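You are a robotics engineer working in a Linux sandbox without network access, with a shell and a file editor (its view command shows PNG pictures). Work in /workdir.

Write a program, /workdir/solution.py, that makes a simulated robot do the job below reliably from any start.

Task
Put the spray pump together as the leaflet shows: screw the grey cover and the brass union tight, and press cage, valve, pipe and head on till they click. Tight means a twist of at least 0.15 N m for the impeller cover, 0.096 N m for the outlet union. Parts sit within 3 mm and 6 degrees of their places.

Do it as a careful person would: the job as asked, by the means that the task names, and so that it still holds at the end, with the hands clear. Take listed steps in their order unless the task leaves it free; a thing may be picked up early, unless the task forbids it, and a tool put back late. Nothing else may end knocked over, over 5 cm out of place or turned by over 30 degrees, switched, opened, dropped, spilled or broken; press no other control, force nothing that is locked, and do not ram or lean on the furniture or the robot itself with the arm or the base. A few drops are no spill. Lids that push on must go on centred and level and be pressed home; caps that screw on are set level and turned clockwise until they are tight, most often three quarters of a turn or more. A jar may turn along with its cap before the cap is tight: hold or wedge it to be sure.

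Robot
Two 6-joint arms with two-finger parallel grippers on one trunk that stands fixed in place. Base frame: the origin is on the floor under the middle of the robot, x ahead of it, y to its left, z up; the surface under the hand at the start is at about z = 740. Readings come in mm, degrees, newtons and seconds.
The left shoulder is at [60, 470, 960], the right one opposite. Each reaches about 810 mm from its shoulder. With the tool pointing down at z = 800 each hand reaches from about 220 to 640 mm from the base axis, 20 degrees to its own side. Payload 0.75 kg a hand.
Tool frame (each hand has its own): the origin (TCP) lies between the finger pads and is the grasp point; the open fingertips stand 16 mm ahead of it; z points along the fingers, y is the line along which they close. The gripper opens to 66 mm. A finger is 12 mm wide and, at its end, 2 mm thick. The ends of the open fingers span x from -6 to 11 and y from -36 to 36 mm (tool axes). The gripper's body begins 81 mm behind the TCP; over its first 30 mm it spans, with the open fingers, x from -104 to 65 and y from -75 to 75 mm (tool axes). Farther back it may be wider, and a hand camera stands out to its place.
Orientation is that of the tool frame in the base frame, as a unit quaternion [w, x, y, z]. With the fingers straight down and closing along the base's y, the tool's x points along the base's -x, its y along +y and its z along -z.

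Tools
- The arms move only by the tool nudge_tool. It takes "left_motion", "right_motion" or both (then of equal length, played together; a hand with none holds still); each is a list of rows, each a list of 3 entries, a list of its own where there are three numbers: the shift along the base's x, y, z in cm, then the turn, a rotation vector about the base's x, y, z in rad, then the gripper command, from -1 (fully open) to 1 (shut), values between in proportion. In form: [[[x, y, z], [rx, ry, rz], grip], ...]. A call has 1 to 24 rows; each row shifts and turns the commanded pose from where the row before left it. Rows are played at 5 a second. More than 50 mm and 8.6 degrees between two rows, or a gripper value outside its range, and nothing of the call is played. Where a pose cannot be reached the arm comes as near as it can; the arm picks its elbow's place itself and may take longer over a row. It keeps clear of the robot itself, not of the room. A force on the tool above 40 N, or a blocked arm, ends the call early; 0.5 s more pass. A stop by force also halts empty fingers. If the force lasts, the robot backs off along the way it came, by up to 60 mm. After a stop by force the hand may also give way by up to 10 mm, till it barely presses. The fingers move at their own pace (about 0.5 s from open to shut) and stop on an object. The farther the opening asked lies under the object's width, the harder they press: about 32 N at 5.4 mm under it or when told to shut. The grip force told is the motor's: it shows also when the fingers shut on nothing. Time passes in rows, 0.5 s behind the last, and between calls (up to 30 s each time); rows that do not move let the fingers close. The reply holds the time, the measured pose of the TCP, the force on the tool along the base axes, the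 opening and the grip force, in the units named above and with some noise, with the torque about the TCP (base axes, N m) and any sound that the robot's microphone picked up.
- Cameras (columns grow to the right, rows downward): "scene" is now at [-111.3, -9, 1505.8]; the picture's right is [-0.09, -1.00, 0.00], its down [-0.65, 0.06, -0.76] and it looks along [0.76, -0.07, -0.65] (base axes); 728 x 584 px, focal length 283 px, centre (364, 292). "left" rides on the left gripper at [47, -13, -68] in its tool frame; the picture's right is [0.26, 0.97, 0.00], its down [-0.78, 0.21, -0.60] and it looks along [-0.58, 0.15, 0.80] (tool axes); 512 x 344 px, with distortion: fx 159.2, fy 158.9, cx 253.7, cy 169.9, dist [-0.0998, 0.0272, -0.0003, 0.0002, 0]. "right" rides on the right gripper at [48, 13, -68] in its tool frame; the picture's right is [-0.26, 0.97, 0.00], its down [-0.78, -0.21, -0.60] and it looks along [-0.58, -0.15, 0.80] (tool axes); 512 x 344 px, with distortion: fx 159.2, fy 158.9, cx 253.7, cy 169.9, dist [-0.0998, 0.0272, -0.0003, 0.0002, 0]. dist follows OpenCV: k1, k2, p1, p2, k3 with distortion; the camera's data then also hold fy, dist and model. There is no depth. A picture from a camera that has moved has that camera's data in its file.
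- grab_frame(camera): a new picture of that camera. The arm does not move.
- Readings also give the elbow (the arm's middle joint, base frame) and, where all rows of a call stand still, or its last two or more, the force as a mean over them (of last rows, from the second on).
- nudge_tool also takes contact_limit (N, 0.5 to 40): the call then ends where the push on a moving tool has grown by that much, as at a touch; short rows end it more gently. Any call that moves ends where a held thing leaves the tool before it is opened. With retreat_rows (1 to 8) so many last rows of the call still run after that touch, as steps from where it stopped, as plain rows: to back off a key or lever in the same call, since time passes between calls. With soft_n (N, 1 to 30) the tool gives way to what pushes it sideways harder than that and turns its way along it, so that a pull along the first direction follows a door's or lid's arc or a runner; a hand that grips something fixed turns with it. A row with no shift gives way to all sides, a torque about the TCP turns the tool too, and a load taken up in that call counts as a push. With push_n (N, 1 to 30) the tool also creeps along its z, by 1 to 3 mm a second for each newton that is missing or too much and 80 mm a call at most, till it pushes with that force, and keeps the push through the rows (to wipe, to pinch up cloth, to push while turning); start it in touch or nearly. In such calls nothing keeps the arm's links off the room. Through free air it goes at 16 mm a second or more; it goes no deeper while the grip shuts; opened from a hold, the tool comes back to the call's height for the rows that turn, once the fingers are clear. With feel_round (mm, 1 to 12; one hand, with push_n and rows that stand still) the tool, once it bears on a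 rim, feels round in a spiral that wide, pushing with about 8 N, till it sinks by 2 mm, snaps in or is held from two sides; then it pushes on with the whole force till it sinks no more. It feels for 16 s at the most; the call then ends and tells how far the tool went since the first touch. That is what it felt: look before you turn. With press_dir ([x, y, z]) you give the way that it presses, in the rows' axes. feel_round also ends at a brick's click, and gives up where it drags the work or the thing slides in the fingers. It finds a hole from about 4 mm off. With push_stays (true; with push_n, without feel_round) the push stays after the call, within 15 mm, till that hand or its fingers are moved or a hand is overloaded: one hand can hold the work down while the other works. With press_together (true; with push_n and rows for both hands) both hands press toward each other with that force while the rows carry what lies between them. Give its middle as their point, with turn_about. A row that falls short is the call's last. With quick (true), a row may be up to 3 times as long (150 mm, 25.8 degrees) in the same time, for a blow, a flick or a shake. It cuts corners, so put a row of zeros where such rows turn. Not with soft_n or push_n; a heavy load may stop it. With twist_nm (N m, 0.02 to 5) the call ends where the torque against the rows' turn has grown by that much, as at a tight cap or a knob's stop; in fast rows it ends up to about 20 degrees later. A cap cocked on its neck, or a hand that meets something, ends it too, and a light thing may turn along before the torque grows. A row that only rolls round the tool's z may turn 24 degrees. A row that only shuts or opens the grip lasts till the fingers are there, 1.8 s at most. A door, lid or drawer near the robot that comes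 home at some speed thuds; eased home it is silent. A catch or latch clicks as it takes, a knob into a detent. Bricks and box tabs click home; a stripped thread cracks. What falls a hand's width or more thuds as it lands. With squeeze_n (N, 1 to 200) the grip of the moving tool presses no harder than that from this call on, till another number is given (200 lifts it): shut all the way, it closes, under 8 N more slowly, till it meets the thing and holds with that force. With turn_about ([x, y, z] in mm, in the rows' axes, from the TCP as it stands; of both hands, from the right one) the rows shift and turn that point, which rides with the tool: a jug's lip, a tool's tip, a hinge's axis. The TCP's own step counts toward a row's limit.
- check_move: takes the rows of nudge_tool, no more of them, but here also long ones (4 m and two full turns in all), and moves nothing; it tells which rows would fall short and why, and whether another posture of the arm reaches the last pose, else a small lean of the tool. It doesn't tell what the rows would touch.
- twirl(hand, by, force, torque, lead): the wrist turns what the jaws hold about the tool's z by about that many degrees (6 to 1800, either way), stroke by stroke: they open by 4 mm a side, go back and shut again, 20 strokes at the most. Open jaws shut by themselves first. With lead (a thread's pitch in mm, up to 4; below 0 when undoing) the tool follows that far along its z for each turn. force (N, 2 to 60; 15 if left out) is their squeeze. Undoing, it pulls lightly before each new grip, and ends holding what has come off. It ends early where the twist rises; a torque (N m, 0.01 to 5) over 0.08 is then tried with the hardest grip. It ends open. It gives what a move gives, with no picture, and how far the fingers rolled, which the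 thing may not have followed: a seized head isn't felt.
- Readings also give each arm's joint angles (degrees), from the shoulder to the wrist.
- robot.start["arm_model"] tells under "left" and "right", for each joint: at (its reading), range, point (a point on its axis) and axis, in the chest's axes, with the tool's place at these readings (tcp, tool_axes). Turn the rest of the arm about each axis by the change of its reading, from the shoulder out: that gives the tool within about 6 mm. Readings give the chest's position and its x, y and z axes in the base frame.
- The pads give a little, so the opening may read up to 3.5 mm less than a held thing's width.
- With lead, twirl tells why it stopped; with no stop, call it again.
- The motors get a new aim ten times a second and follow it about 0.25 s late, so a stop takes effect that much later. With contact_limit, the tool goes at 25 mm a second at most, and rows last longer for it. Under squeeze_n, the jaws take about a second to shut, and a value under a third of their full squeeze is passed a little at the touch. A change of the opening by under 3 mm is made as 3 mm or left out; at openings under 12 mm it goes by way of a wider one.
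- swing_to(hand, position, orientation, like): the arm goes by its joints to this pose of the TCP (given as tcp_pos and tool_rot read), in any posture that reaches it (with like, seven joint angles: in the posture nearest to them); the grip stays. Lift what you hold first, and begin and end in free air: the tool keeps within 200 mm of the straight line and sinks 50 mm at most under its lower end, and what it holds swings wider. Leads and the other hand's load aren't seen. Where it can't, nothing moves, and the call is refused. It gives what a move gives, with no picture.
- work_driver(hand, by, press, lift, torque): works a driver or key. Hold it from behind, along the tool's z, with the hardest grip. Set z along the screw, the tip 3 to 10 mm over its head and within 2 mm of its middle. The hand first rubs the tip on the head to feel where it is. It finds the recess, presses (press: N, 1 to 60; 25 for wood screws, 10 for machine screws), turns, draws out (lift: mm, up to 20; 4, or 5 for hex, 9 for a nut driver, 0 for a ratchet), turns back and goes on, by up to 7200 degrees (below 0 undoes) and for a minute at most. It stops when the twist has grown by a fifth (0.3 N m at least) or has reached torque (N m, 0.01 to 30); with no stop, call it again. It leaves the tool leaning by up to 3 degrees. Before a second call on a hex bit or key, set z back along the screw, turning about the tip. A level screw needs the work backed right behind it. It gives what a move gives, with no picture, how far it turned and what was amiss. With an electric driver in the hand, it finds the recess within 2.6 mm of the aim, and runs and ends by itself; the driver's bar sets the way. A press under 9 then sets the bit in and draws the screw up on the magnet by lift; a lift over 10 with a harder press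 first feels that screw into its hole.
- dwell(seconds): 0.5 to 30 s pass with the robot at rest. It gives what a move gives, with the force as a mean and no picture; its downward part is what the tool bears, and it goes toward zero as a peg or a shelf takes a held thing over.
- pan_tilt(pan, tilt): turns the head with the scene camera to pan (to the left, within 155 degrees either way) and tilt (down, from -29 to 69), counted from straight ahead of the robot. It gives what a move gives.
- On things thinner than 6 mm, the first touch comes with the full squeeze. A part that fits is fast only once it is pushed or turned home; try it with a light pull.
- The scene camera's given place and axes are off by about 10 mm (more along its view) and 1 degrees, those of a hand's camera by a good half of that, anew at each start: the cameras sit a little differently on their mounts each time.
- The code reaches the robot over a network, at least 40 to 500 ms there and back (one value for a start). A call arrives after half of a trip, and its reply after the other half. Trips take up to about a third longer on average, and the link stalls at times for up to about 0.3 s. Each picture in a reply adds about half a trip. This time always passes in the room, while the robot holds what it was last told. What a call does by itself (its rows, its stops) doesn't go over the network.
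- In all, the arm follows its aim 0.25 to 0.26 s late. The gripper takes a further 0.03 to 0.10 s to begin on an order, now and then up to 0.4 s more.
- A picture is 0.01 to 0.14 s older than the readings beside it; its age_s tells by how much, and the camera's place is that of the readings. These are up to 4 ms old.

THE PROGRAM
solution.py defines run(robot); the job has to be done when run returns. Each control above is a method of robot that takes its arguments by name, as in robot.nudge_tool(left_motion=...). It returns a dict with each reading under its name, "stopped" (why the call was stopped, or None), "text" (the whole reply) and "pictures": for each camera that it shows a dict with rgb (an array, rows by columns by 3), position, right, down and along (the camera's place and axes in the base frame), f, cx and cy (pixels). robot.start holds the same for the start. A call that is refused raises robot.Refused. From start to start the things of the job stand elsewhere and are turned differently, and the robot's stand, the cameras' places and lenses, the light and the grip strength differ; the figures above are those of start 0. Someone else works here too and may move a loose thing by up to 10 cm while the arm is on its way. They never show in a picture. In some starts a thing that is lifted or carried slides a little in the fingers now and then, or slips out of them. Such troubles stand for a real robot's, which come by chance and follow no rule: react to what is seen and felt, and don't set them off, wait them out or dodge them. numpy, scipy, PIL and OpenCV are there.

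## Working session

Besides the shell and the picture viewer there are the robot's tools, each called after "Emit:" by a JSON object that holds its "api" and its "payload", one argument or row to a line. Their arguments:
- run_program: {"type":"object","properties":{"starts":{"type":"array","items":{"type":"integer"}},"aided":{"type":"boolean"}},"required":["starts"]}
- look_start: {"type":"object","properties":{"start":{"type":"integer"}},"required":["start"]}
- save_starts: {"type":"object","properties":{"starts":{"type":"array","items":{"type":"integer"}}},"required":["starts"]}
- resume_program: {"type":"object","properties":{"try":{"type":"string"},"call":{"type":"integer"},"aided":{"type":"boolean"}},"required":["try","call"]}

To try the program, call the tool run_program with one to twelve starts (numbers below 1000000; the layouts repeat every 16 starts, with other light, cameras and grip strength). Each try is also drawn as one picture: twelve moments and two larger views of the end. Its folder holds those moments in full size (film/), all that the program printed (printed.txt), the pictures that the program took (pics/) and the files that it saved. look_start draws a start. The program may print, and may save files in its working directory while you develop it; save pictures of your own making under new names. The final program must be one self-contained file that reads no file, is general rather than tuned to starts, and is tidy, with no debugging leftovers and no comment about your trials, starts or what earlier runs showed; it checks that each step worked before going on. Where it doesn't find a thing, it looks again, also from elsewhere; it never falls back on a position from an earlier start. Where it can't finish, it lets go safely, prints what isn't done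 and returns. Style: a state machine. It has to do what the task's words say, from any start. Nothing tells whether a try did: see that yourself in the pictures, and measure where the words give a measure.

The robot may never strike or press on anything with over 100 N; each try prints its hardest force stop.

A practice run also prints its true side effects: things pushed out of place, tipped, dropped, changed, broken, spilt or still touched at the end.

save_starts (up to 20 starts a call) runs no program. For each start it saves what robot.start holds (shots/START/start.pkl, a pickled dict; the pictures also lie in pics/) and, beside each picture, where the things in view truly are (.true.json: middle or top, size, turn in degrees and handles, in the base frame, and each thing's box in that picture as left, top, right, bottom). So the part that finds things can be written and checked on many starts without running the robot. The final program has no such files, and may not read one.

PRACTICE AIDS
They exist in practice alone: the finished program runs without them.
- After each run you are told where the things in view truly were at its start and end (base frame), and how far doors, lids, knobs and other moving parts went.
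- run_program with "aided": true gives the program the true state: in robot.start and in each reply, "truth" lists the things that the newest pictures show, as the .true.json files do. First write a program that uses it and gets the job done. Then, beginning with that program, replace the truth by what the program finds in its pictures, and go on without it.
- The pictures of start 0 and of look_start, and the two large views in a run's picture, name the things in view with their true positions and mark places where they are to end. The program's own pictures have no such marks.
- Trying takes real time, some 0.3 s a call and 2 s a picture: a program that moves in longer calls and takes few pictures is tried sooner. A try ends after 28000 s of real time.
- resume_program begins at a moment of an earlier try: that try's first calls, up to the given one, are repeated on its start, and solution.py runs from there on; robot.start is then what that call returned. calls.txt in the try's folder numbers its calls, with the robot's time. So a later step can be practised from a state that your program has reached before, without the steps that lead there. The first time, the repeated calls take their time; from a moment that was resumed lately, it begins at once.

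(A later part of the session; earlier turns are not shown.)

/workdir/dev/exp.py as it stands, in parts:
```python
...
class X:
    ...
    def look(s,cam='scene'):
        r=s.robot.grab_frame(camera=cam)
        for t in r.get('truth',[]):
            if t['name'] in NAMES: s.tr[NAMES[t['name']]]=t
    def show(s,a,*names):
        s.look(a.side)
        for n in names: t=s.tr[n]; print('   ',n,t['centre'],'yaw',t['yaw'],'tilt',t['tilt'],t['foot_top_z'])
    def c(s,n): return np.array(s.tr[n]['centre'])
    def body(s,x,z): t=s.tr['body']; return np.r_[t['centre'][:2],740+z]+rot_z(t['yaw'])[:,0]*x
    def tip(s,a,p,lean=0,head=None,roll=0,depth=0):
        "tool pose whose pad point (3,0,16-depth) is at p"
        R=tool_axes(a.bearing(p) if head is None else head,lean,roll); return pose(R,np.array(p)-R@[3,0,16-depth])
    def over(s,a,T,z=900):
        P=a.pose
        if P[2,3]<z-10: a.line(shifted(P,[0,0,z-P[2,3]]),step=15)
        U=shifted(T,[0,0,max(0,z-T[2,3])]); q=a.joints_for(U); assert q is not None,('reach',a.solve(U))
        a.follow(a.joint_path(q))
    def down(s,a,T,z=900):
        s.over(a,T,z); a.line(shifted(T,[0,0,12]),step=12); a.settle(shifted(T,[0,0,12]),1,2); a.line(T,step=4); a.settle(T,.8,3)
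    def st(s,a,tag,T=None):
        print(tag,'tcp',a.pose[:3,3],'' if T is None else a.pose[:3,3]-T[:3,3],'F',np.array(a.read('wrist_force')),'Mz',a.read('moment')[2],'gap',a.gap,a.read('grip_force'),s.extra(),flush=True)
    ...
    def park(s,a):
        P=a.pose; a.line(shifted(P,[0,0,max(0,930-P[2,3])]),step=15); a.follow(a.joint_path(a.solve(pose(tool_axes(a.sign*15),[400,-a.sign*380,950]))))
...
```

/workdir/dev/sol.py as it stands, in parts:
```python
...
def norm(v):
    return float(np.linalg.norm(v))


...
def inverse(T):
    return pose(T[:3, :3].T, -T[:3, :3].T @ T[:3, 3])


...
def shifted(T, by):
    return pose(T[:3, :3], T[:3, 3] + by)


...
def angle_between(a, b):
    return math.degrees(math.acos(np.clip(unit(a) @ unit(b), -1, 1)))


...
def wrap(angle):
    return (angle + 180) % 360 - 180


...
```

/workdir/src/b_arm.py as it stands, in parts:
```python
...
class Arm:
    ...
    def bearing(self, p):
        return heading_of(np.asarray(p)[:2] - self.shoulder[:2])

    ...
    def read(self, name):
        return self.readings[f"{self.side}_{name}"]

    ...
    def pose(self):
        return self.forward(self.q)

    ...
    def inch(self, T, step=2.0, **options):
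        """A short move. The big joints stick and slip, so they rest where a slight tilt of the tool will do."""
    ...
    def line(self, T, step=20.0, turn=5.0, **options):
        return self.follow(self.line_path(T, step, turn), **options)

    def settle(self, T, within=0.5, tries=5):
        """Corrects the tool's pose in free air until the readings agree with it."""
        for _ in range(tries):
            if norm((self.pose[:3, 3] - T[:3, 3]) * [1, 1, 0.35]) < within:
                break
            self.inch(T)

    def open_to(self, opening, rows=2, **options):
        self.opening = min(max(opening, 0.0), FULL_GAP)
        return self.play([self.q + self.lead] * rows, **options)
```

Emit:
{"api": "run_program", "payload": {
  "starts": [3],
  "aided": true
}}

```text
start 3: the program ran to its end; ended at 147 s after 112 calls; force stops 0; side effects: none; picture: runs/022_start3/film.png
truly, at the start (base frame, mm): pump body middle [593.0, -45.0, 771.0], turned 16.0 degrees; impeller middle [481.0, 110.0, 774.0], turned -2.0 degrees; seal ring middle [517.0, 186.0, 763.0], turned -90.0 degrees; coarse filter ring middle [592.0, 68.0, 756.0], turned -97.0 degrees; fine filter ring middle [579.0, 202.0, 755.0], turned 101.0 degrees; impeller cover middle [517.0, 269.0, 769.0], turned -90.0 degrees; filter cage middle [596.0, 285.0, 765.0], turned -59.0 degrees; outlet union middle [547.0, -190.0, 762.0], turned 162.0 degrees; check valve middle [498.0, -337.0, 753.0], turned 158.0 degrees; riser pipe middle [597.0, -211.0, 783.0], turned -90.0 degrees; spray head middle [557.0, -314.0, 764.0], turned 59.0 degrees; folded yellow t-shirt middle [570.0, 776.0, 750.0], turned -91.0 degrees; riser board middle [559.0, -249.0, 750.0], turned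 -90.0 degrees
truly, at the end (base frame, mm): pump body middle [593.0, -45.0, 771.0], turned 16.0 degrees; impeller middle [481.0, 110.0, 774.0], turned -2.0 degrees; seal ring middle [517.0, 186.0, 763.0], turned -90.0 degrees; impeller cover middle [517.0, 269.0, 769.0], turned -90.0 degrees; filter cage middle [596.0, 285.0, 765.0], turned -59.0 degrees; outlet union middle [547.0, -190.0, 762.0], turned 162.0 degrees; check valve middle [498.0, -337.0, 753.0], turned 158.0 degrees; riser pipe middle [597.0, -211.0, 783.0], turned -90.0 degrees; spray head middle [557.0, -314.0, 764.0], turned 59.0 degrees; filter board middle [559.0, 186.0, 752.0], turned -90.0 degrees; riser board middle [559.0, -249.0, 750.0], turned -90.0 degrees; pump leaflet middle [816.0, 47.0, 873.0], turned -96.0 degrees
[ 1.5 -0.1  3.2] [-0.6  2.1 -1.9] [ 0.7 -0.1 -2.4] [ 0.8 -0.1 -2.6] | [ 0.4 -0.   1.3] [ 0.6 -1.8  2.3] [ 1.9  0.6 -2. ] [ 0.9  1.2 -0.1] 0.4
[-0.4  1.9  1.4] [-0.5  0.9 -0.8] [-0.5  1.  -3.8] [-0.1 -0.2 -4.2] | [ 1.7 -0.9 -1.2] [ 1.4 -0.1  2.4] [ 1.7 -2.1  4.5] [ 1.1 -2.2  0.2] 0.7
[1.2 1.5 2.6] [-0.2  2.4 -3.4] [-1.2  1.3 -5.5] [-0.3  0.6  2.2] | [-0.4  1.2  5.2] [0.6 0.4 2.5] [-1.3  1.5 -2.5] [ 1.  -0.   0.7] 1.0
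[0.1 0.6 1.6] [-0.1  0.9  0.9] [0.2 0.3 0.3] [ 0.2  0.4 -0. ] | [0.4 0.4 1.8] [-0.9  1.2 -2.5] [0.  1.2 1.5] [ 1.7 -1.2  3.8] 0.5
[0.6 1.9 1.8] [-1.7  2.3 -4.2] [-1.8  3.5 -3.8] [ 0.   0.8 -0.1] | [ 0.8 -0.9  4.8] [ 1.6 -2.5  5.1] [-0.3  1.8 -2.2] [0.4 1.2 1.5] 1.3
[-0.7  2.8 -0.2] [-1.5  3.1 -3.5] [ 0.1 -1.2 -5.3] [-0.5  1.5 -3.5] | [ 1.2 -0.7  4.3] [ 1.4 -1.6  6.2] [-0.3  0.9  1.3] [-0.6  0.7  2.6] 0.4
[0.2 0.5 2.1] [-0.2  1.2 -1.4] [-0.1  0.9 -1.9] [-0.2 -0.8 -4.6] | [ 0.3 -0.7 -1.6] [ 0.8  1.2 -0.1] [ 2.4 -1.1  3.5] [ 3.  -2.2  3.6] 1.5
[ 0.9 -0.4  2. ] [-0.7  0.4  0.1] [ 0.5  1.2 -2.9] [-0.2  1.  -4.9] | [ 0.6 -0.6 -0.8] [ 0.4 -1.1  3. ] [-0.   1.2  1.2] [ 0.7  0.3 -0.1] 0.7
[ 0.2 -0.9  2.1] [ 0.5  3.5 -3.9] [ 1.4  0.9 -4.8] [-1.3  1.9 -3.8] | [ 0.8 -1.1  3.9] [0.7 0.5 3.4] [0.1 2.  0.9] [-0.3  0.9  1.5] 1.4
[-2.   1.2  1.7] [-1.3  0.3 -2.6] [-0.9  0.6 -2.8] [-0.1  0.2 -3. ] | [-0.1  0.1  0.9] [ 0.3 -0.9  3.4] [ 0.3  1.  -0.4] [0.5 0.7 0.5] 1.1
```

```bash
cd /workdir && cat > solution.py <<'E'
import sys; sys.path.insert(0,'/workdir/dev')
from exp import *
def run(robot):
    x=X(robot); a=x.L; x.park(x.R); rng=np.random.default_rng(1)
    for k in range(12):
        U=x.tip(a,[280,25,847]+rng.normal(size=3)*6,0 if k<6 else 20,depth=3); o=[]
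        a.line(shifted(a.pose,[0,0,30])); x.over(a,U); T=shifted(U,[0,0,8]); a.line(T,step=10); o.append(a.pose[:3,3]-T[:3,3])
        for i in range(3): a.inch(T); o.append(a.pose[:3,3]-T[:3,3])
        o.append('|')
        for i in (1,2,3,4): W=shifted(T,[0,0,-4*i]); a.inch(W); o.append(a.pose[:3,3]-W[:3,3])
        print(*o,round(angle_between(a.pose[:3,2],U[:3,2]),1))
    robot.grab_frame(camera='left')
E
```

```text
(no output)
```

Emit:
{"api": "run_program", "payload": {
  "starts": [3],
  "aided": true
}}

```text
start 3: the program ran to its end; ended at 173 s after 136 calls; force stops 0; side effects: none; picture: runs/023_start3/film.png
truly, at the start (base frame, mm): pump body middle [593.0, -45.0, 771.0], turned 16.0 degrees; impeller middle [481.0, 110.0, 774.0], turned -2.0 degrees; seal ring middle [517.0, 186.0, 763.0], turned -90.0 degrees; coarse filter ring middle [592.0, 68.0, 756.0], turned -97.0 degrees; fine filter ring middle [579.0, 202.0, 755.0], turned 101.0 degrees; impeller cover middle [517.0, 269.0, 769.0], turned -90.0 degrees; filter cage middle [596.0, 285.0, 765.0], turned -59.0 degrees; outlet union middle [547.0, -190.0, 762.0], turned 162.0 degrees; check valve middle [498.0, -337.0, 753.0], turned 158.0 degrees; riser pipe middle [597.0, -211.0, 783.0], turned -90.0 degrees; spray head middle [557.0, -314.0, 764.0], turned 59.0 degrees; folded yellow t-shirt middle [570.0, 776.0, 750.0], turned -91.0 degrees; riser board middle [559.0, -249.0, 750.0], turned -90.0 degrees
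truly, at the end (base frame, mm): pump body middle [593.0, -45.0, 771.0], turned 16.0 degrees; impeller middle [481.0, 110.0, 774.0], turned -2.0 degrees; seal ring middle [517.0, 186.0, 763.0], turned -90.0 degrees; coarse filter ring middle [592.0, 68.0, 756.0], turned -97.0 degrees; fine filter ring middle [579.0, 202.0, 755.0], turned 101.0 degrees; filter cage middle [596.0, 285.0, 765.0], turned -59.0 degrees; outlet union middle [547.0, -190.0, 762.0], turned 162.0 degrees; check valve middle [498.0, -337.0, 753.0], turned 158.0 degrees; riser pipe middle [597.0, -211.0, 783.0], turned -90.0 degrees; spray head middle [557.0, -314.0, 764.0], turned 59.0 degrees; riser board middle [559.0, -249.0, 750.0], turned -90.0 degrees; filter board middle [559.0, 186.0, 752.0], turned -90.0 degrees
[ 1.  -1.2  1.5] [-0.2  1.  -2.1] [ 1.1 -2.7 -3.5] [ 2.1 -2.6 -3.8] | [ 1.  -0.1  0.1] [ 2.3 -2.5  2.7] [ 0.8 -3.2  0.6] [ 1.1 -1.5  2.6] 0.7
[-1.1  0.7 -0.2] [-0.8  0.8 -1.2] [ 0.5  1.1 -2.1] [ 0.4  1.3 -3. ] | [ 0.6 -1.3  0.9] [ 0.1 -0.6  3.2] [ 0.5 -0.3  0.8] [ 0.8 -0.3  1.2] 0.7
[ 0.6 -0.2  3.4] [ 0.5 -0.2  0.3] [ 0.5  0.1 -0.9] [ 0.5  0.2 -1.1] | [-0.5 -0.5  0.6] [ 0.3  1.4 -1. ] [0.5 1.1 0.7] [0.9 0.4 1.5] 0.4
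[-1.7 -1.9  3.4] [-0.5  0.3 -0.3] [-0.3  0.7 -1.6] [ 0.2  0.2 -2. ] | [0.2 0.3 1.8] [-0.6  0.6 -0.5] [ 2.2 -1.2  2.2] [1.5 0.2 1.7] 0.7
[-0.5 -1.1  0.9] [-0.2  0.9 -0.9] [ 0.1  0.4 -2.8] [ 0.2  0.4 -2.9] | [-0.   0.5  0.5] [ 0.5 -0.2  2.6] [ 0.2 -0.5  1.4] [0.6 0.3 0.2] 0.8
[1.1 0.6 3.8] [ 0.9  0.7 -1.4] [ 0.8  0.9 -1.6] [-0.4  0.5 -1.9] | [ 0.4  0.5 -0.1] [1.4 0.5 0.3] [0.9 0.4 0.8] [ 0.2 -0.8  3. ] 0.7
[ 0.4  2.1 -0. ] [-0.7  1.4 -2. ] [ 0.   0.1 -1.5] [-0.1  0.2 -1.7] | [ 0.6  0.9 -0.1] [-0.4  0.6  0.9] [ 1.1 -1.2  1.9] [-0.2  1.4 -0.5] 0.3
[ 1.5  1.5 -2.3] [-0.   1.5 -4.1] [-0.4  1.5 -5. ] [-1.3  2.6 -4.9] | [ 0.2 -0.1  1.7] [ 0.8 -1.4  2.4] [-0.6  0.5  2.7] [-0.2 -0.7  2.2] 1.0
[ 2.  -1.   1.9] [ 0.8  0.8 -0.5] [ 0.2 -1.6  0.2] [ 0.7 -0.1 -0.5] | [ 1.1 -0.8  3.5] [ 0.7 -1.1  2.2] [-0.4  0.1  1.4] [ 0.1 -0.3  1.2] 0.7
[ 0.4  0.7 -0.3] [ 0.4  0.8 -0.6] [ 0.2  1.1 -2. ] [-0.1  0.7 -2. ] | [-1.   0.5 -0.7] [0.6 0.  0.9] [ 0.3 -1.7  1.8] [-0.8  1.  -0. ] 0.8
[ 0.6 -2.4  3.1] [ 0.6  1.3 -0.7] [ 0.8  0.7 -1.5] [ 0.5 -1.  -1.8] | [ 0.5 -0.9  1.9] [ 0.6 -1.3  1.6] [ 1.2 -0.9  1.4] [ 0.  -0.1  0.6] 0.8
[2.  2.6 0. ] [-0.8  1.7 -2.1] [-0.4 -0.7 -2.8] [-0.2  0.6 -3.3] | [0.2 0.8 0.7] [-0.8  0.2  2. ] [0.5 0.4 1.3] [ 1. -1.  3.] 0.1
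```

```bash
cd /workdir
cat >> dev/exp.py <<'E'
    def lower(s,a,T,step=5,tol=1.2,tag='in',verbose=True):
        z=a.pose[2,3]; o=[]; F0=a.read('wrist_force')[2]
        for k in range(30):
            z=max(T[2,3],min(z,a.pose[2,3]+1)-step); W=shifted(T,[0,0,z-T[2,3]]); st=a.inch(W); e=a.pose[:3,3]-W[:3,3]; F=a.read('wrist_force')[2]
            o.append('%.0f%s F%.0f'%(a.pose[2,3],e,F))
            if st or F-F0>5 or a.pose[2,3]<T[2,3]+1: break
            if norm(e[:2])>tol: a.inch(shifted(T,[0,0,a.pose[2,3]-T[2,3]]))
        if verbose: print(tag,*o,st)
    def pick(s,a,n,p,gap,lean=0,depth=3,sq=200,**kw):
        T=s.tip(a,p,lean,depth=depth,**kw); a.opening=gap; s.over(a,T,880); U=shifted(T,[0,0,25]); a.line(U,step=12); a.settle(U,1.2,2); s.lower(a,T,8,1.8,verbose=False); a.settle(T,1,2)
        a.open_to(0,rows=5,squeeze_n=sq); s.st(a,'shut '+n,T); a.line(shifted(a.pose,[0,0,30]),step=6); s.show(a,n)
        t=s.tr[n]; s.held=inverse(a.pose)@pose(np.eye(3),t['centre']); s.G=inverse(T)@pose(np.eye(3),[*p[:2],0]); print('    held centre in tool',s.held[:3,3])
    def above(s,a,T,z=900):
        s.over(a,T,z); a.line(T,step=10); a.settle(T,.7,4)
    def movebody(s):
        R=s.R; T=s.tip(R,s.body(-21.7,57),32,depth=3); s.down(R,T); R.open_to(0); R.line(shifted(T,[0,0,50]),step=8)
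        U=s.tip(R,[370,-10,797],32,head=R.bearing(T[:3,3])-15,depth=3); R.line(shifted(U,[0,0,50])); R.line(shifted(U,[0,0,-1]),step=6); R.open_to(66); s.show(R,'body')
        d=wrap(-90-s.tr['body']['yaw']); T=s.tip(R,s.body(-21.7,57),0,roll=d/2,depth=3); s.down(R,T,850); R.open_to(0)
        U=s.tip(R,[285,22,797],0,roll=-d/2,depth=3); R.line(shifted(T,[0,0,30]),step=8); R.line(shifted(U,[0,0,30]),turn=8); R.line(shifted(U,[0,0,-1]),step=5); R.open_to(66); s.park(R); s.show(R,'body')
E
cat > solution.py <<'E'
import sys; sys.path.insert(0,'/workdir/dev')
from exp import *
def run(robot):
    x=X(robot); R,L=x.R,x.L
    x.park(L); x.park(R); x.look(); x.movebody()
    x.pick(L,'impeller',x.c('impeller')+[0,0,17],36)
    U=x.tip(L,x.body(-21.7,63+42+6),0,depth=3); x.above(L,U); x.show(L,'impeller','body')
    x.lower(L,shifted(U,[0,0,-50])); x.show(L,'impeller','body'); L.open_to(20,rows=3); x.show(L,'impeller'); x.over(L,U); x.show(L,'impeller')
    x.pick(L,'seal',x.c('seal'),66,depth=2,sq=6)
    U=x.tip(L,x.body(-21.7,63+8),0,depth=2); x.above(L,U); x.show(L,'seal','body')
    x.lower(L,shifted(U,[0,0,-19]),4); x.show(L,'seal','body'); L.open_to(62,rows=3); x.show(L,'seal'); x.over(L,U); x.show(L,'seal','impeller')
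    x.pick(L,'cover',x.c('cover')+[0,0,8],40,depth=5)
    U=x.tip(L,x.body(-21.7,63+28+20),0,depth=5,roll=-120); x.above(L,U); x.show(L,'cover','body')
    x.lower(L,shifted(U,[0,0,-32]),4); x.show(L,'cover','body','seal','impeller')
E
```

```text
(no output)
```

Emit:
{"api": "run_program", "payload": {
  "starts": [3],
  "aided": true
}}

```text
start 3: the program ran to its end; ended at 192 s after 129 calls; force stops 0; side effects: pu cover is still touched; picture: runs/024_start3/film.png
truly, at the start (base frame, mm): pump body middle [593.0, -45.0, 771.0], turned 16.0 degrees; impeller middle [481.0, 110.0, 774.0], turned -2.0 degrees; seal ring middle [517.0, 186.0, 763.0], turned -90.0 degrees; coarse filter ring middle [592.0, 68.0, 756.0], turned -97.0 degrees; fine filter ring middle [579.0, 202.0, 755.0], turned 101.0 degrees; impeller cover middle [517.0, 269.0, 769.0], turned -90.0 degrees; filter cage middle [596.0, 285.0, 765.0], turned -59.0 degrees; outlet union middle [547.0, -190.0, 762.0], turned 162.0 degrees; check valve middle [498.0, -337.0, 753.0], turned 158.0 degrees; riser pipe middle [597.0, -211.0, 783.0], turned -90.0 degrees; spray head middle [557.0, -314.0, 764.0], turned 59.0 degrees; folded yellow t-shirt middle [570.0, 776.0, 750.0], turned -91.0 degrees; riser board middle [559.0, -249.0, 750.0], turned -90.0 degrees
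truly, at the end (base frame, mm): pump body middle [294.0, 2.0, 771.0], turned -72.0 degrees; impeller middle [287.0, 23.0, 781.0], turned 15.0 degrees; coarse filter ring middle [592.0, 68.0, 756.0], turned -97.0 degrees; fine filter ring middle [579.0, 202.0, 755.0], turned 100.0 degrees; impeller cover middle [288.0, 16.0, 824.0], turned -10.0 degrees; filter cage middle [596.0, 285.0, 765.0], turned -59.0 degrees; outlet union middle [547.0, -190.0, 762.0], turned 162.0 degrees; check valve middle [498.0, -337.0, 753.0], turned 158.0 degrees; riser pipe middle [597.0, -211.0, 783.0], turned -90.0 degrees; spray head middle [557.0, -314.0, 764.0], turned 59.0 degrees; riser board middle [559.0, -249.0, 750.0], turned -90.0 degrees; filter board middle [559.0, 186.0, 752.0], turned -90.0 degrees
 0 [740.0, 803.0]
    body [294.0, 2.0, 771.0] yaw -72.0 tilt 0 [740.0, 803.0]
shut impeller tcp [482.7 109.9 800.2] [-0.6  1.8 -3.8] F [-4.6  4.   0.1] Mz 0.01 gap 28.1 33.5 left_mean force: [-4.24, 3.66, 0.45] | right_mean force: [2.21, 0.79, -0.02]
    impeller [480.0, 111.0, 799.0] yaw -2.0 tilt 1 [774.0, 824.0]
    held centre in tool [ 1.5 -0.8 26. ]
    impeller [287.0, 20.0, 837.0] yaw -24.0 tilt 1 [812.0, 862.0]
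    body [294.0, 2.0, 771.0] yaw -72.0 tilt 0 [740.0, 803.0]
in 860[0.  1.4 3.1] F0 855[ 1.3 -1.3  3.7] F0 851[ 1.  -0.4  4.9] F1 842[-0.4  1.9  0.5] F0 836[ 0.   0.5 -0.1] F1 834[ 0.6 -0.7  2.9] F0 830[ 0.  -1.   3.5] F5 None
    impeller [287.0, 16.0, 805.0] yaw -24.0 tilt 1 [780.0, 830.0]
    body [294.0, 2.0, 771.0] yaw -72.0 tilt 0 [740.0, 803.0]
    impeller [287.0, 16.0, 805.0] yaw -24.0 tilt 1 [780.0, 830.0]
    impeller [289.0, 15.0, 877.0] yaw -24.0 tilt 1 [852.0, 903.0]
shut seal tcp [517.8 186.3 772.3] [-1.8  1.8 -4.7] F [-2.9  1.3  1.6] Mz 0.03 gap 50.0 7.0 left_mean force: [-2.5, 1.53, 0.81] | right_mean force: [0.53, 0.14, -0.11]
    seal [518.0, 186.0, 763.0] yaw -84.0 tilt 0 [761.0, 764.0]
    held centre in tool [-2.8 -0.2 37.4]
    seal [518.0, 186.0, 763.0] yaw -84.0 tilt 0 [761.0, 764.0]
    body [294.0, 2.0, 771.0] yaw -72.0 tilt 0 [740.0, 803.0]
in 823[-0.2 -0.2  4.1] F8 823[ 0.2 -0.9  8.1] F13 None
    seal [518.0, 186.0, 763.0] yaw -84.0 tilt 0 [761.0, 764.0]
    body [294.0, 2.0, 771.0] yaw -72.0 tilt 0 [740.0, 803.0]
    seal [518.0, 186.0, 763.0] yaw -84.0 tilt 0 [761.0, 764.0]
    seal [518.0, 186.0, 763.0] yaw -84.0 tilt 0 [761.0, 764.0]
    impeller [287.0, 23.0, 781.0] yaw 15.0 tilt 0 [756.0, 806.0]
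shut cover tcp [519.8 268.7 786.9] [ 0.1  0.9 -1.1] F [-3.4  1.5  3.1] Mz -0.05 gap 16.7 32.8 left_mean force: [-2.96, 1.16, 1.99] | right_mean force: [-0.01, 0.06, -0.04]
    cover [515.0, 271.0, 798.0] yaw -90.0 tilt 0 [778.0, 818.0]
    held centre in tool [ 3.1  0.  17.2]
    cover [287.0, 18.0, 846.0] yaw -9.0 tilt 2 [825.0, 867.0]
    body [294.0, 2.0, 771.0] yaw -72.0 tilt 0 [740.0, 803.0]
in 861[ 0.5 -3.   3.4] F-1 858[ 1.1 -0.9  3.8] F-1 854[ 1.8 -2.1  4.3] F-1 851[ 1.4 -1.2  4.9] F1 843[ 0.6 -0.8  1.3] F0 840[ 0.3 -1.1  2.4] F3 840[ 0.5 -1.2  6.2] F7 None
    cover [288.0, 16.0, 824.0] yaw -10.0 tilt 3 [803.0, 846.0]
    body [294.0, 2.0, 771.0] yaw -72.0 tilt 0 [740.0, 803.0]
    seal [518.0, 186.0, 763.0] yaw -84.0 tilt 0 [761.0, 764.0]
    impeller [287.0, 23.0, 781.0] yaw 15.0 tilt 0 [756.0, 806.0]
```

```bash
cd /workdir; ls; ls dev src; wc -l src/*.py dev/exp.py dev/eng.py
```

```text
dev
pics
runs
shots
solution.py
src
start0
dev:
__pycache__
build.py
cal.pkl
cams.pkl
cams2.pkl
cams3.pkl
cams4.pkl
cams5_0.001.pkl
cams5_1.pkl
crops.py
dims.py
eng.py
exp.py
fing.py
fitcam.py
kin.py
lib0.py
mont.py
mounts.pkl
plot.py
refit.py
sol.py
t.py

src:
a_base.py
b_arm.py
   95 src/a_base.py
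  192 src/b_arm.py
   60 dev/exp.py
  137 dev/eng.py
  484 total
```

```bash
cd /workdir; cat src/a_base.py src/b_arm.py
```

```text
"""Assembles the spray pump as its leaflet shows, with two arms and their hand cameras.

Lengths are in mm and angles in degrees unless said otherwise. A pose is a 4 x 4 matrix.
"""
import math

import cv2
import numpy as np
from scipy.optimize import least_squares, lsq_linear
from scipy.spatial.transform import Rotation

TABLE = 740.0
UP = np.array([0.0, 0.0, 1.0])


# ------------------------------------------------------------------ geometry

def unit(v):
    v = np.asarray(v, float)
    return v / (np.linalg.norm(v, axis=-1, keepdims=True) + 1e-12)


def norm(v):
    return float(np.linalg.norm(v))


def rot_y(angle):
    c, s = math.cos(math.radians(angle)), math.sin(math.radians(angle))
    return np.array([[c, 0, s], [0, 1, 0], [-s, 0, c]])


def rot_z(angle):
    c, s = math.cos(math.radians(angle)), math.sin(math.radians(angle))
    return np.array([[c, -s, 0], [s, c, 0], [0, 0, 1]])


def from_rotvec(v):
    return cv2.Rodrigues(np.array(v, float))[0]


def to_rotvec(R):
    return Rotation.from_matrix(R).as_rotvec()


def pose(R=np.eye(3), p=(0, 0, 0)):
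    T = np.eye(4)
    T[:3, :3], T[:3, 3] = R, p
    return T


def inverse(T):
    return pose(T[:3, :3].T, -T[:3, :3].T @ T[:3, 3])


def apply(T, points):
    return np.asarray(points, float) @ T[:3, :3].T + T[:3, 3]


def shifted(T, by):
    return pose(T[:3, :3], T[:3, 3] + by)


def from_twist(x):
    """The pose of a shift (mm) and a rotation vector (rad)."""
    return pose(from_rotvec(x[3:]), x[:3])


def to_twist(T):
    return np.r_[T[:3, 3], to_rotvec(T[:3, :3])]


def angle_between(a, b):
    return math.degrees(math.acos(np.clip(unit(a) @ unit(b), -1, 1)))


def heading_of(v):
    return math.degrees(math.atan2(v[1], v[0]))


def wrap(angle):
    return (angle + 180) % 360 - 180


def turn_onto(a, b):
    """The least rotation that takes direction a to direction b."""
    axis = np.cross(a, b)
    if norm(axis) < 1e-9:
        axis = np.cross(a, [0.6, 0.8, 0.1])
    return from_rotvec(unit(axis) * math.radians(angle_between(a, b)))


def tool_axes(heading, lean=0.0, roll=0.0):
    """Fingers down, leaning towards the heading; without roll the hand camera is behind them."""
    return rot_z(heading) @ rot_y(180 - lean) @ rot_z(roll)


# ------------------------------------------------------------------ arms

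UPPER_ARM, FOREARM, HAND, ELBOW_CRANK = 305.9, 300.0, 199.7, 11.31
JOINT_LOW = np.array([-170, -60, 20, -165, 8, -170.0])
JOINT_HIGH = np.array([170, 68, 165, 165, 122, 170.0])
FULL_GAP = 66.0
CAMERA_PLACE = np.array([47.5, 12.7, -67.8])
CAMERA_AXES = np.array([[-0.256, 0.9667, 0.0], [-0.7754, -0.205, -0.5972], [-0.5773, -0.153, 0.802]]).T


class Trouble(Exception):
    """A step did not go as it should; the state machine decides what follows."""


class Arm:
    """One arm. Its joints read a little wrong (offset) and trail their aim by friction (slack)."""

    def __init__(self, robot, side, readings):
        self.robot, self.side, self.readings = robot, side, readings
        self.sign = 1 if side == "right" else -1
        self.shoulder = np.array(robot.start["arm_model"][side]["point"][1]) + robot.start["chest position"]
        mirror = np.diag([1, self.sign, 1])
        axes = Rotation.from_matrix(mirror @ CAMERA_AXES @ np.diag([self.sign, 1, 1])).as_matrix()
        self.told_mount = pose(axes, mirror @ CAMERA_PLACE)
        self.mount = self.told_mount.copy()
        self.offset = np.zeros(6)
        self.slack = np.array([0.24, 0.75, 0.3, 0.1, 0.08, 0.1])
        self.stiffness = np.array([0.75, 4.6, 4.0, 0.18, 1.5, 0.18])
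        self.way = np.ones(6)
        self.aim = self.q
        self.opening = FULL_GAP

    # kinematics

    def chain(self, q):
        """The elbow's place, the forearm's frame at the wrist and the tool's pose."""
        base = rot_z(q[0])
        elbow = self.shoulder + (base @ rot_y(q[1] + ELBOW_CRANK))[:, 2] * UPPER_ARM
        fore = base @ rot_y(q[1] + q[2])
        wrist = elbow + fore[:, 2] * FOREARM
        R = fore @ rot_z(q[3]) @ rot_y(q[4]) @ rot_z(q[5])
        return elbow, pose(fore, wrist), pose(R, wrist + R[:, 2] * HAND)

    def forward(self, q):
        return self.chain(q)[2]

    def solve(self, T):
        """The joint angles for a tool pose, or None beyond the arm's length."""
        w = T[:3, 3] - T[:3, 2] * HAND - self.shoulder
        d = norm(w)
        if not 60 < d < UPPER_ARM + FOREARM - 0.01:
            return None
        bend = math.degrees(math.acos((d * d - UPPER_ARM ** 2 - FOREARM ** 2) / (2 * UPPER_ARM * FOREARM)))
        rise = math.degrees(math.acos(w[2] / d) - math.acos((d * d + UPPER_ARM ** 2 - FOREARM ** 2) / (2 * d * UPPER_ARM)))
        M = (rot_z(heading_of(w)) @ rot_y(rise + bend)).T @ T[:3, :3]
        return np.array([heading_of(w), rise - ELBOW_CRANK, bend + ELBOW_CRANK, heading_of(M[:, 2]),
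                         angle_between(M[:, 2], UP), heading_of([-M[2, 0], M[2, 1]])])

    def joints_for(self, T, margin=0.0):
        """The joint angles for a tool pose if they lie within the joints' ranges, else None."""
        q = self.solve(T)
        if q is not None and (JOINT_LOW + margin <= q - self.offset).all() and (q - self.offset <= JOINT_HIGH - margin).all():
            return q
        return None

    def jacobian(self, q):
        """Tool shift (m) and turn (rad) for each radian of each joint, in the base frame."""
        T = self.forward(q)
        columns = []
        for step in np.eye(6) * 0.01:
            U = self.forward(q + step)
            columns.append(np.r_[(U[:3, 3] - T[:3, 3]) / 1000, to_rotvec(U[:3, :3] @ T[:3, :3].T)])
        return np.array(columns).T / math.radians(0.01)

    def bearing(self, p):
        return heading_of(np.asarray(p)[:2] - self.shoulder[:2])

    # readings

    def read(self, name):
        return self.readings[f"{self.side}_{name}"]

    @property
    def q(self):
        w, x, y, z = self.read("tool_rot")
        q = self.solve(pose(Rotation.from_quat([x, y, z, w]).as_matrix(), self.read("tcp_pos")))
        coarse = np.delete(self.read("joint angles"), 2) * [self.sign, 1, 1, self.sign, 1, self.sign]
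        return (coarse if q is None or np.abs(q - coarse).max() > 3 else q) + self.offset

    @property
    def pose(self):
        return self.forward(self.q)

    @property
    def lead(self):
        return self.aim + self.offset - self.q

    @lead.setter
    def lead(self, lead):
        self.aim = self.q - self.offset + lead

    @property
    def gap(self):
        return self.read("finger_gap")

    # motion

    def play(self, aims, **options):
        """Sends joint aims as rows and returns why they were stopped, if they were."""
        for first in range(0, len(aims), 24):
            chunk = aims[first:first + 24]
            poses = [self.forward(q - self.offset) for q in [self.aim + self.offset, *chunk]]
            grip = 1 - 2 * self.opening / FULL_GAP
            rows = [[((b[:3, 3] - a[:3, 3]) / 10).tolist(), to_rotvec(b[:3, :3] @ a[:3, :3].T).tolist(), grip]
                    for a, b in zip(poses, poses[1:])]
            reply = self.robot.nudge_tool(**{f"{self.side}_motion": rows}, **options)
            self.readings.update(reply)
            self.aim = chunk[-1] - self.offset
            if reply["stopped"]:
                self.lead = np.zeros(6)
                return reply["stopped"]
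        return None

    def follow(self, path, rest=1, **options):
        """Goes through joint angles in free air, each aimed ahead by the slack that friction leaves."""
        reached, lead = self.q, self.lead
        way, travel, aims = np.zeros(6), np.zeros(6), []
        for q in path:
            step = np.where(np.abs(q - reached) > 0.15, q - reached, 0)
            travel = np.where(step * way < 0, 0, travel) + np.abs(step)
            way = np.where(step != 0, np.sign(step), way)
            reached = reached + step
            lead = np.where(step != 0, way * self.slack, lead)
            aims.append(q + lead)
        stopped = self.play(aims + aims[-1:] * rest, **options)
        self.way = np.where(way == 0, self.way, way)
        if not stopped:
            self.lead = np.where(travel > 1, way * self.slack, np.clip(self.lead, -self.slack - 0.3, self.slack + 0.3))
        return stopped

    def inch(self, T, step=2.0, **options):
        """A short move. The big joints stick and slip, so they rest where a slight tilt of the tool will do."""
        start, here, lead = self.q, self.pose, self.lead
        weights = np.array([3, 3, 0.6, 1.5, 1.5, 1.5])
        A = self.jacobian(start) * (weights * np.repeat([math.radians(1000), 1], 3))[:, None]
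        b = np.r_[T[:3, 3] - here[:3, 3], np.degrees(to_rotvec(T[:3, :3] @ here[:3, :3].T))] * weights
        choices = []
        for big in ([], [0], [1], [2], [0, 1], [0, 2], [1, 2], [0, 1, 2]):
            change, used = np.zeros(6), big + [3, 4, 5]
            change[used] = np.linalg.solve(A[:, used].T @ A[:, used] + 0.2 * np.eye(len(used)), A[:, used].T @ b)
            turned = change * self.way < 0
            cost = norm(A @ change - b) ** 2 + sum((1, 1, 2)[j] + (1, 8, 4)[j] * turned[j] for j in big)
            choices.append((cost, change, turned))
        _, change, turned = min(choices, key=lambda choice: choice[0])
        self.way = np.where(turned, -self.way, self.way)
        lead = np.where(turned, self.way * self.slack * 0.6, lead)
        rows = max(1, math.ceil(norm(T[:3, 3] - here[:3, 3]) / step))
        return self.play([start + lead + 0.85 * change * min(1, (k + 1) / rows) for k in range(rows + 1)], **options)

    def line_path(self, T, step=20.0, turn=5.0, start=None):
        start = self.pose if start is None else start
        shift, spin = T[:3, 3] - start[:3, 3], to_rotvec(T[:3, :3] @ start[:3, :3].T)
        n = max(1, math.ceil(norm(shift) / step), math.ceil(math.degrees(norm(spin)) / turn))
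        path = [self.joints_for(pose(from_rotvec(spin * t) @ start[:3, :3], start[:3, 3] + shift * t), margin=-4)
                for t in np.arange(1, n + 1) / n]
        if any(q is None for q in path):
            raise Trouble("a pose is out of reach")
        return path

    def joint_path(self, q, start=None, step=30.0, turn=6.0):
        start = self.q if start is None else start
        probes = [self.forward(start + (q - start) * t) for t in np.linspace(0, 1, 9)]
        moves = np.array([to_twist(inverse(a) @ b) for a, b in zip(probes, probes[1:])])
        rows = max(np.linalg.norm(moves[:, :3], axis=1).max() / step, np.degrees(np.linalg.norm(moves[:, 3:], axis=1).max()) / turn)
        n = max(1, math.ceil(8 * rows))
        return [start + (q - start) * t for t in np.arange(1, n + 1) / n]

    def line(self, T, step=20.0, turn=5.0, **options):
        return self.follow(self.line_path(T, step, turn), **options)

    def settle(self, T, within=0.5, tries=5):
        """Corrects the tool's pose in free air until the readings agree with it."""
        for _ in range(tries):
            if norm((self.pose[:3, 3] - T[:3, 3]) * [1, 1, 0.35]) < within:
                break
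            self.inch(T)

    def open_to(self, opening, rows=2, **options):
        self.opening = min(max(opening, 0.0), FULL_GAP)
        return self.play([self.q + self.lead] * rows, **options)
```

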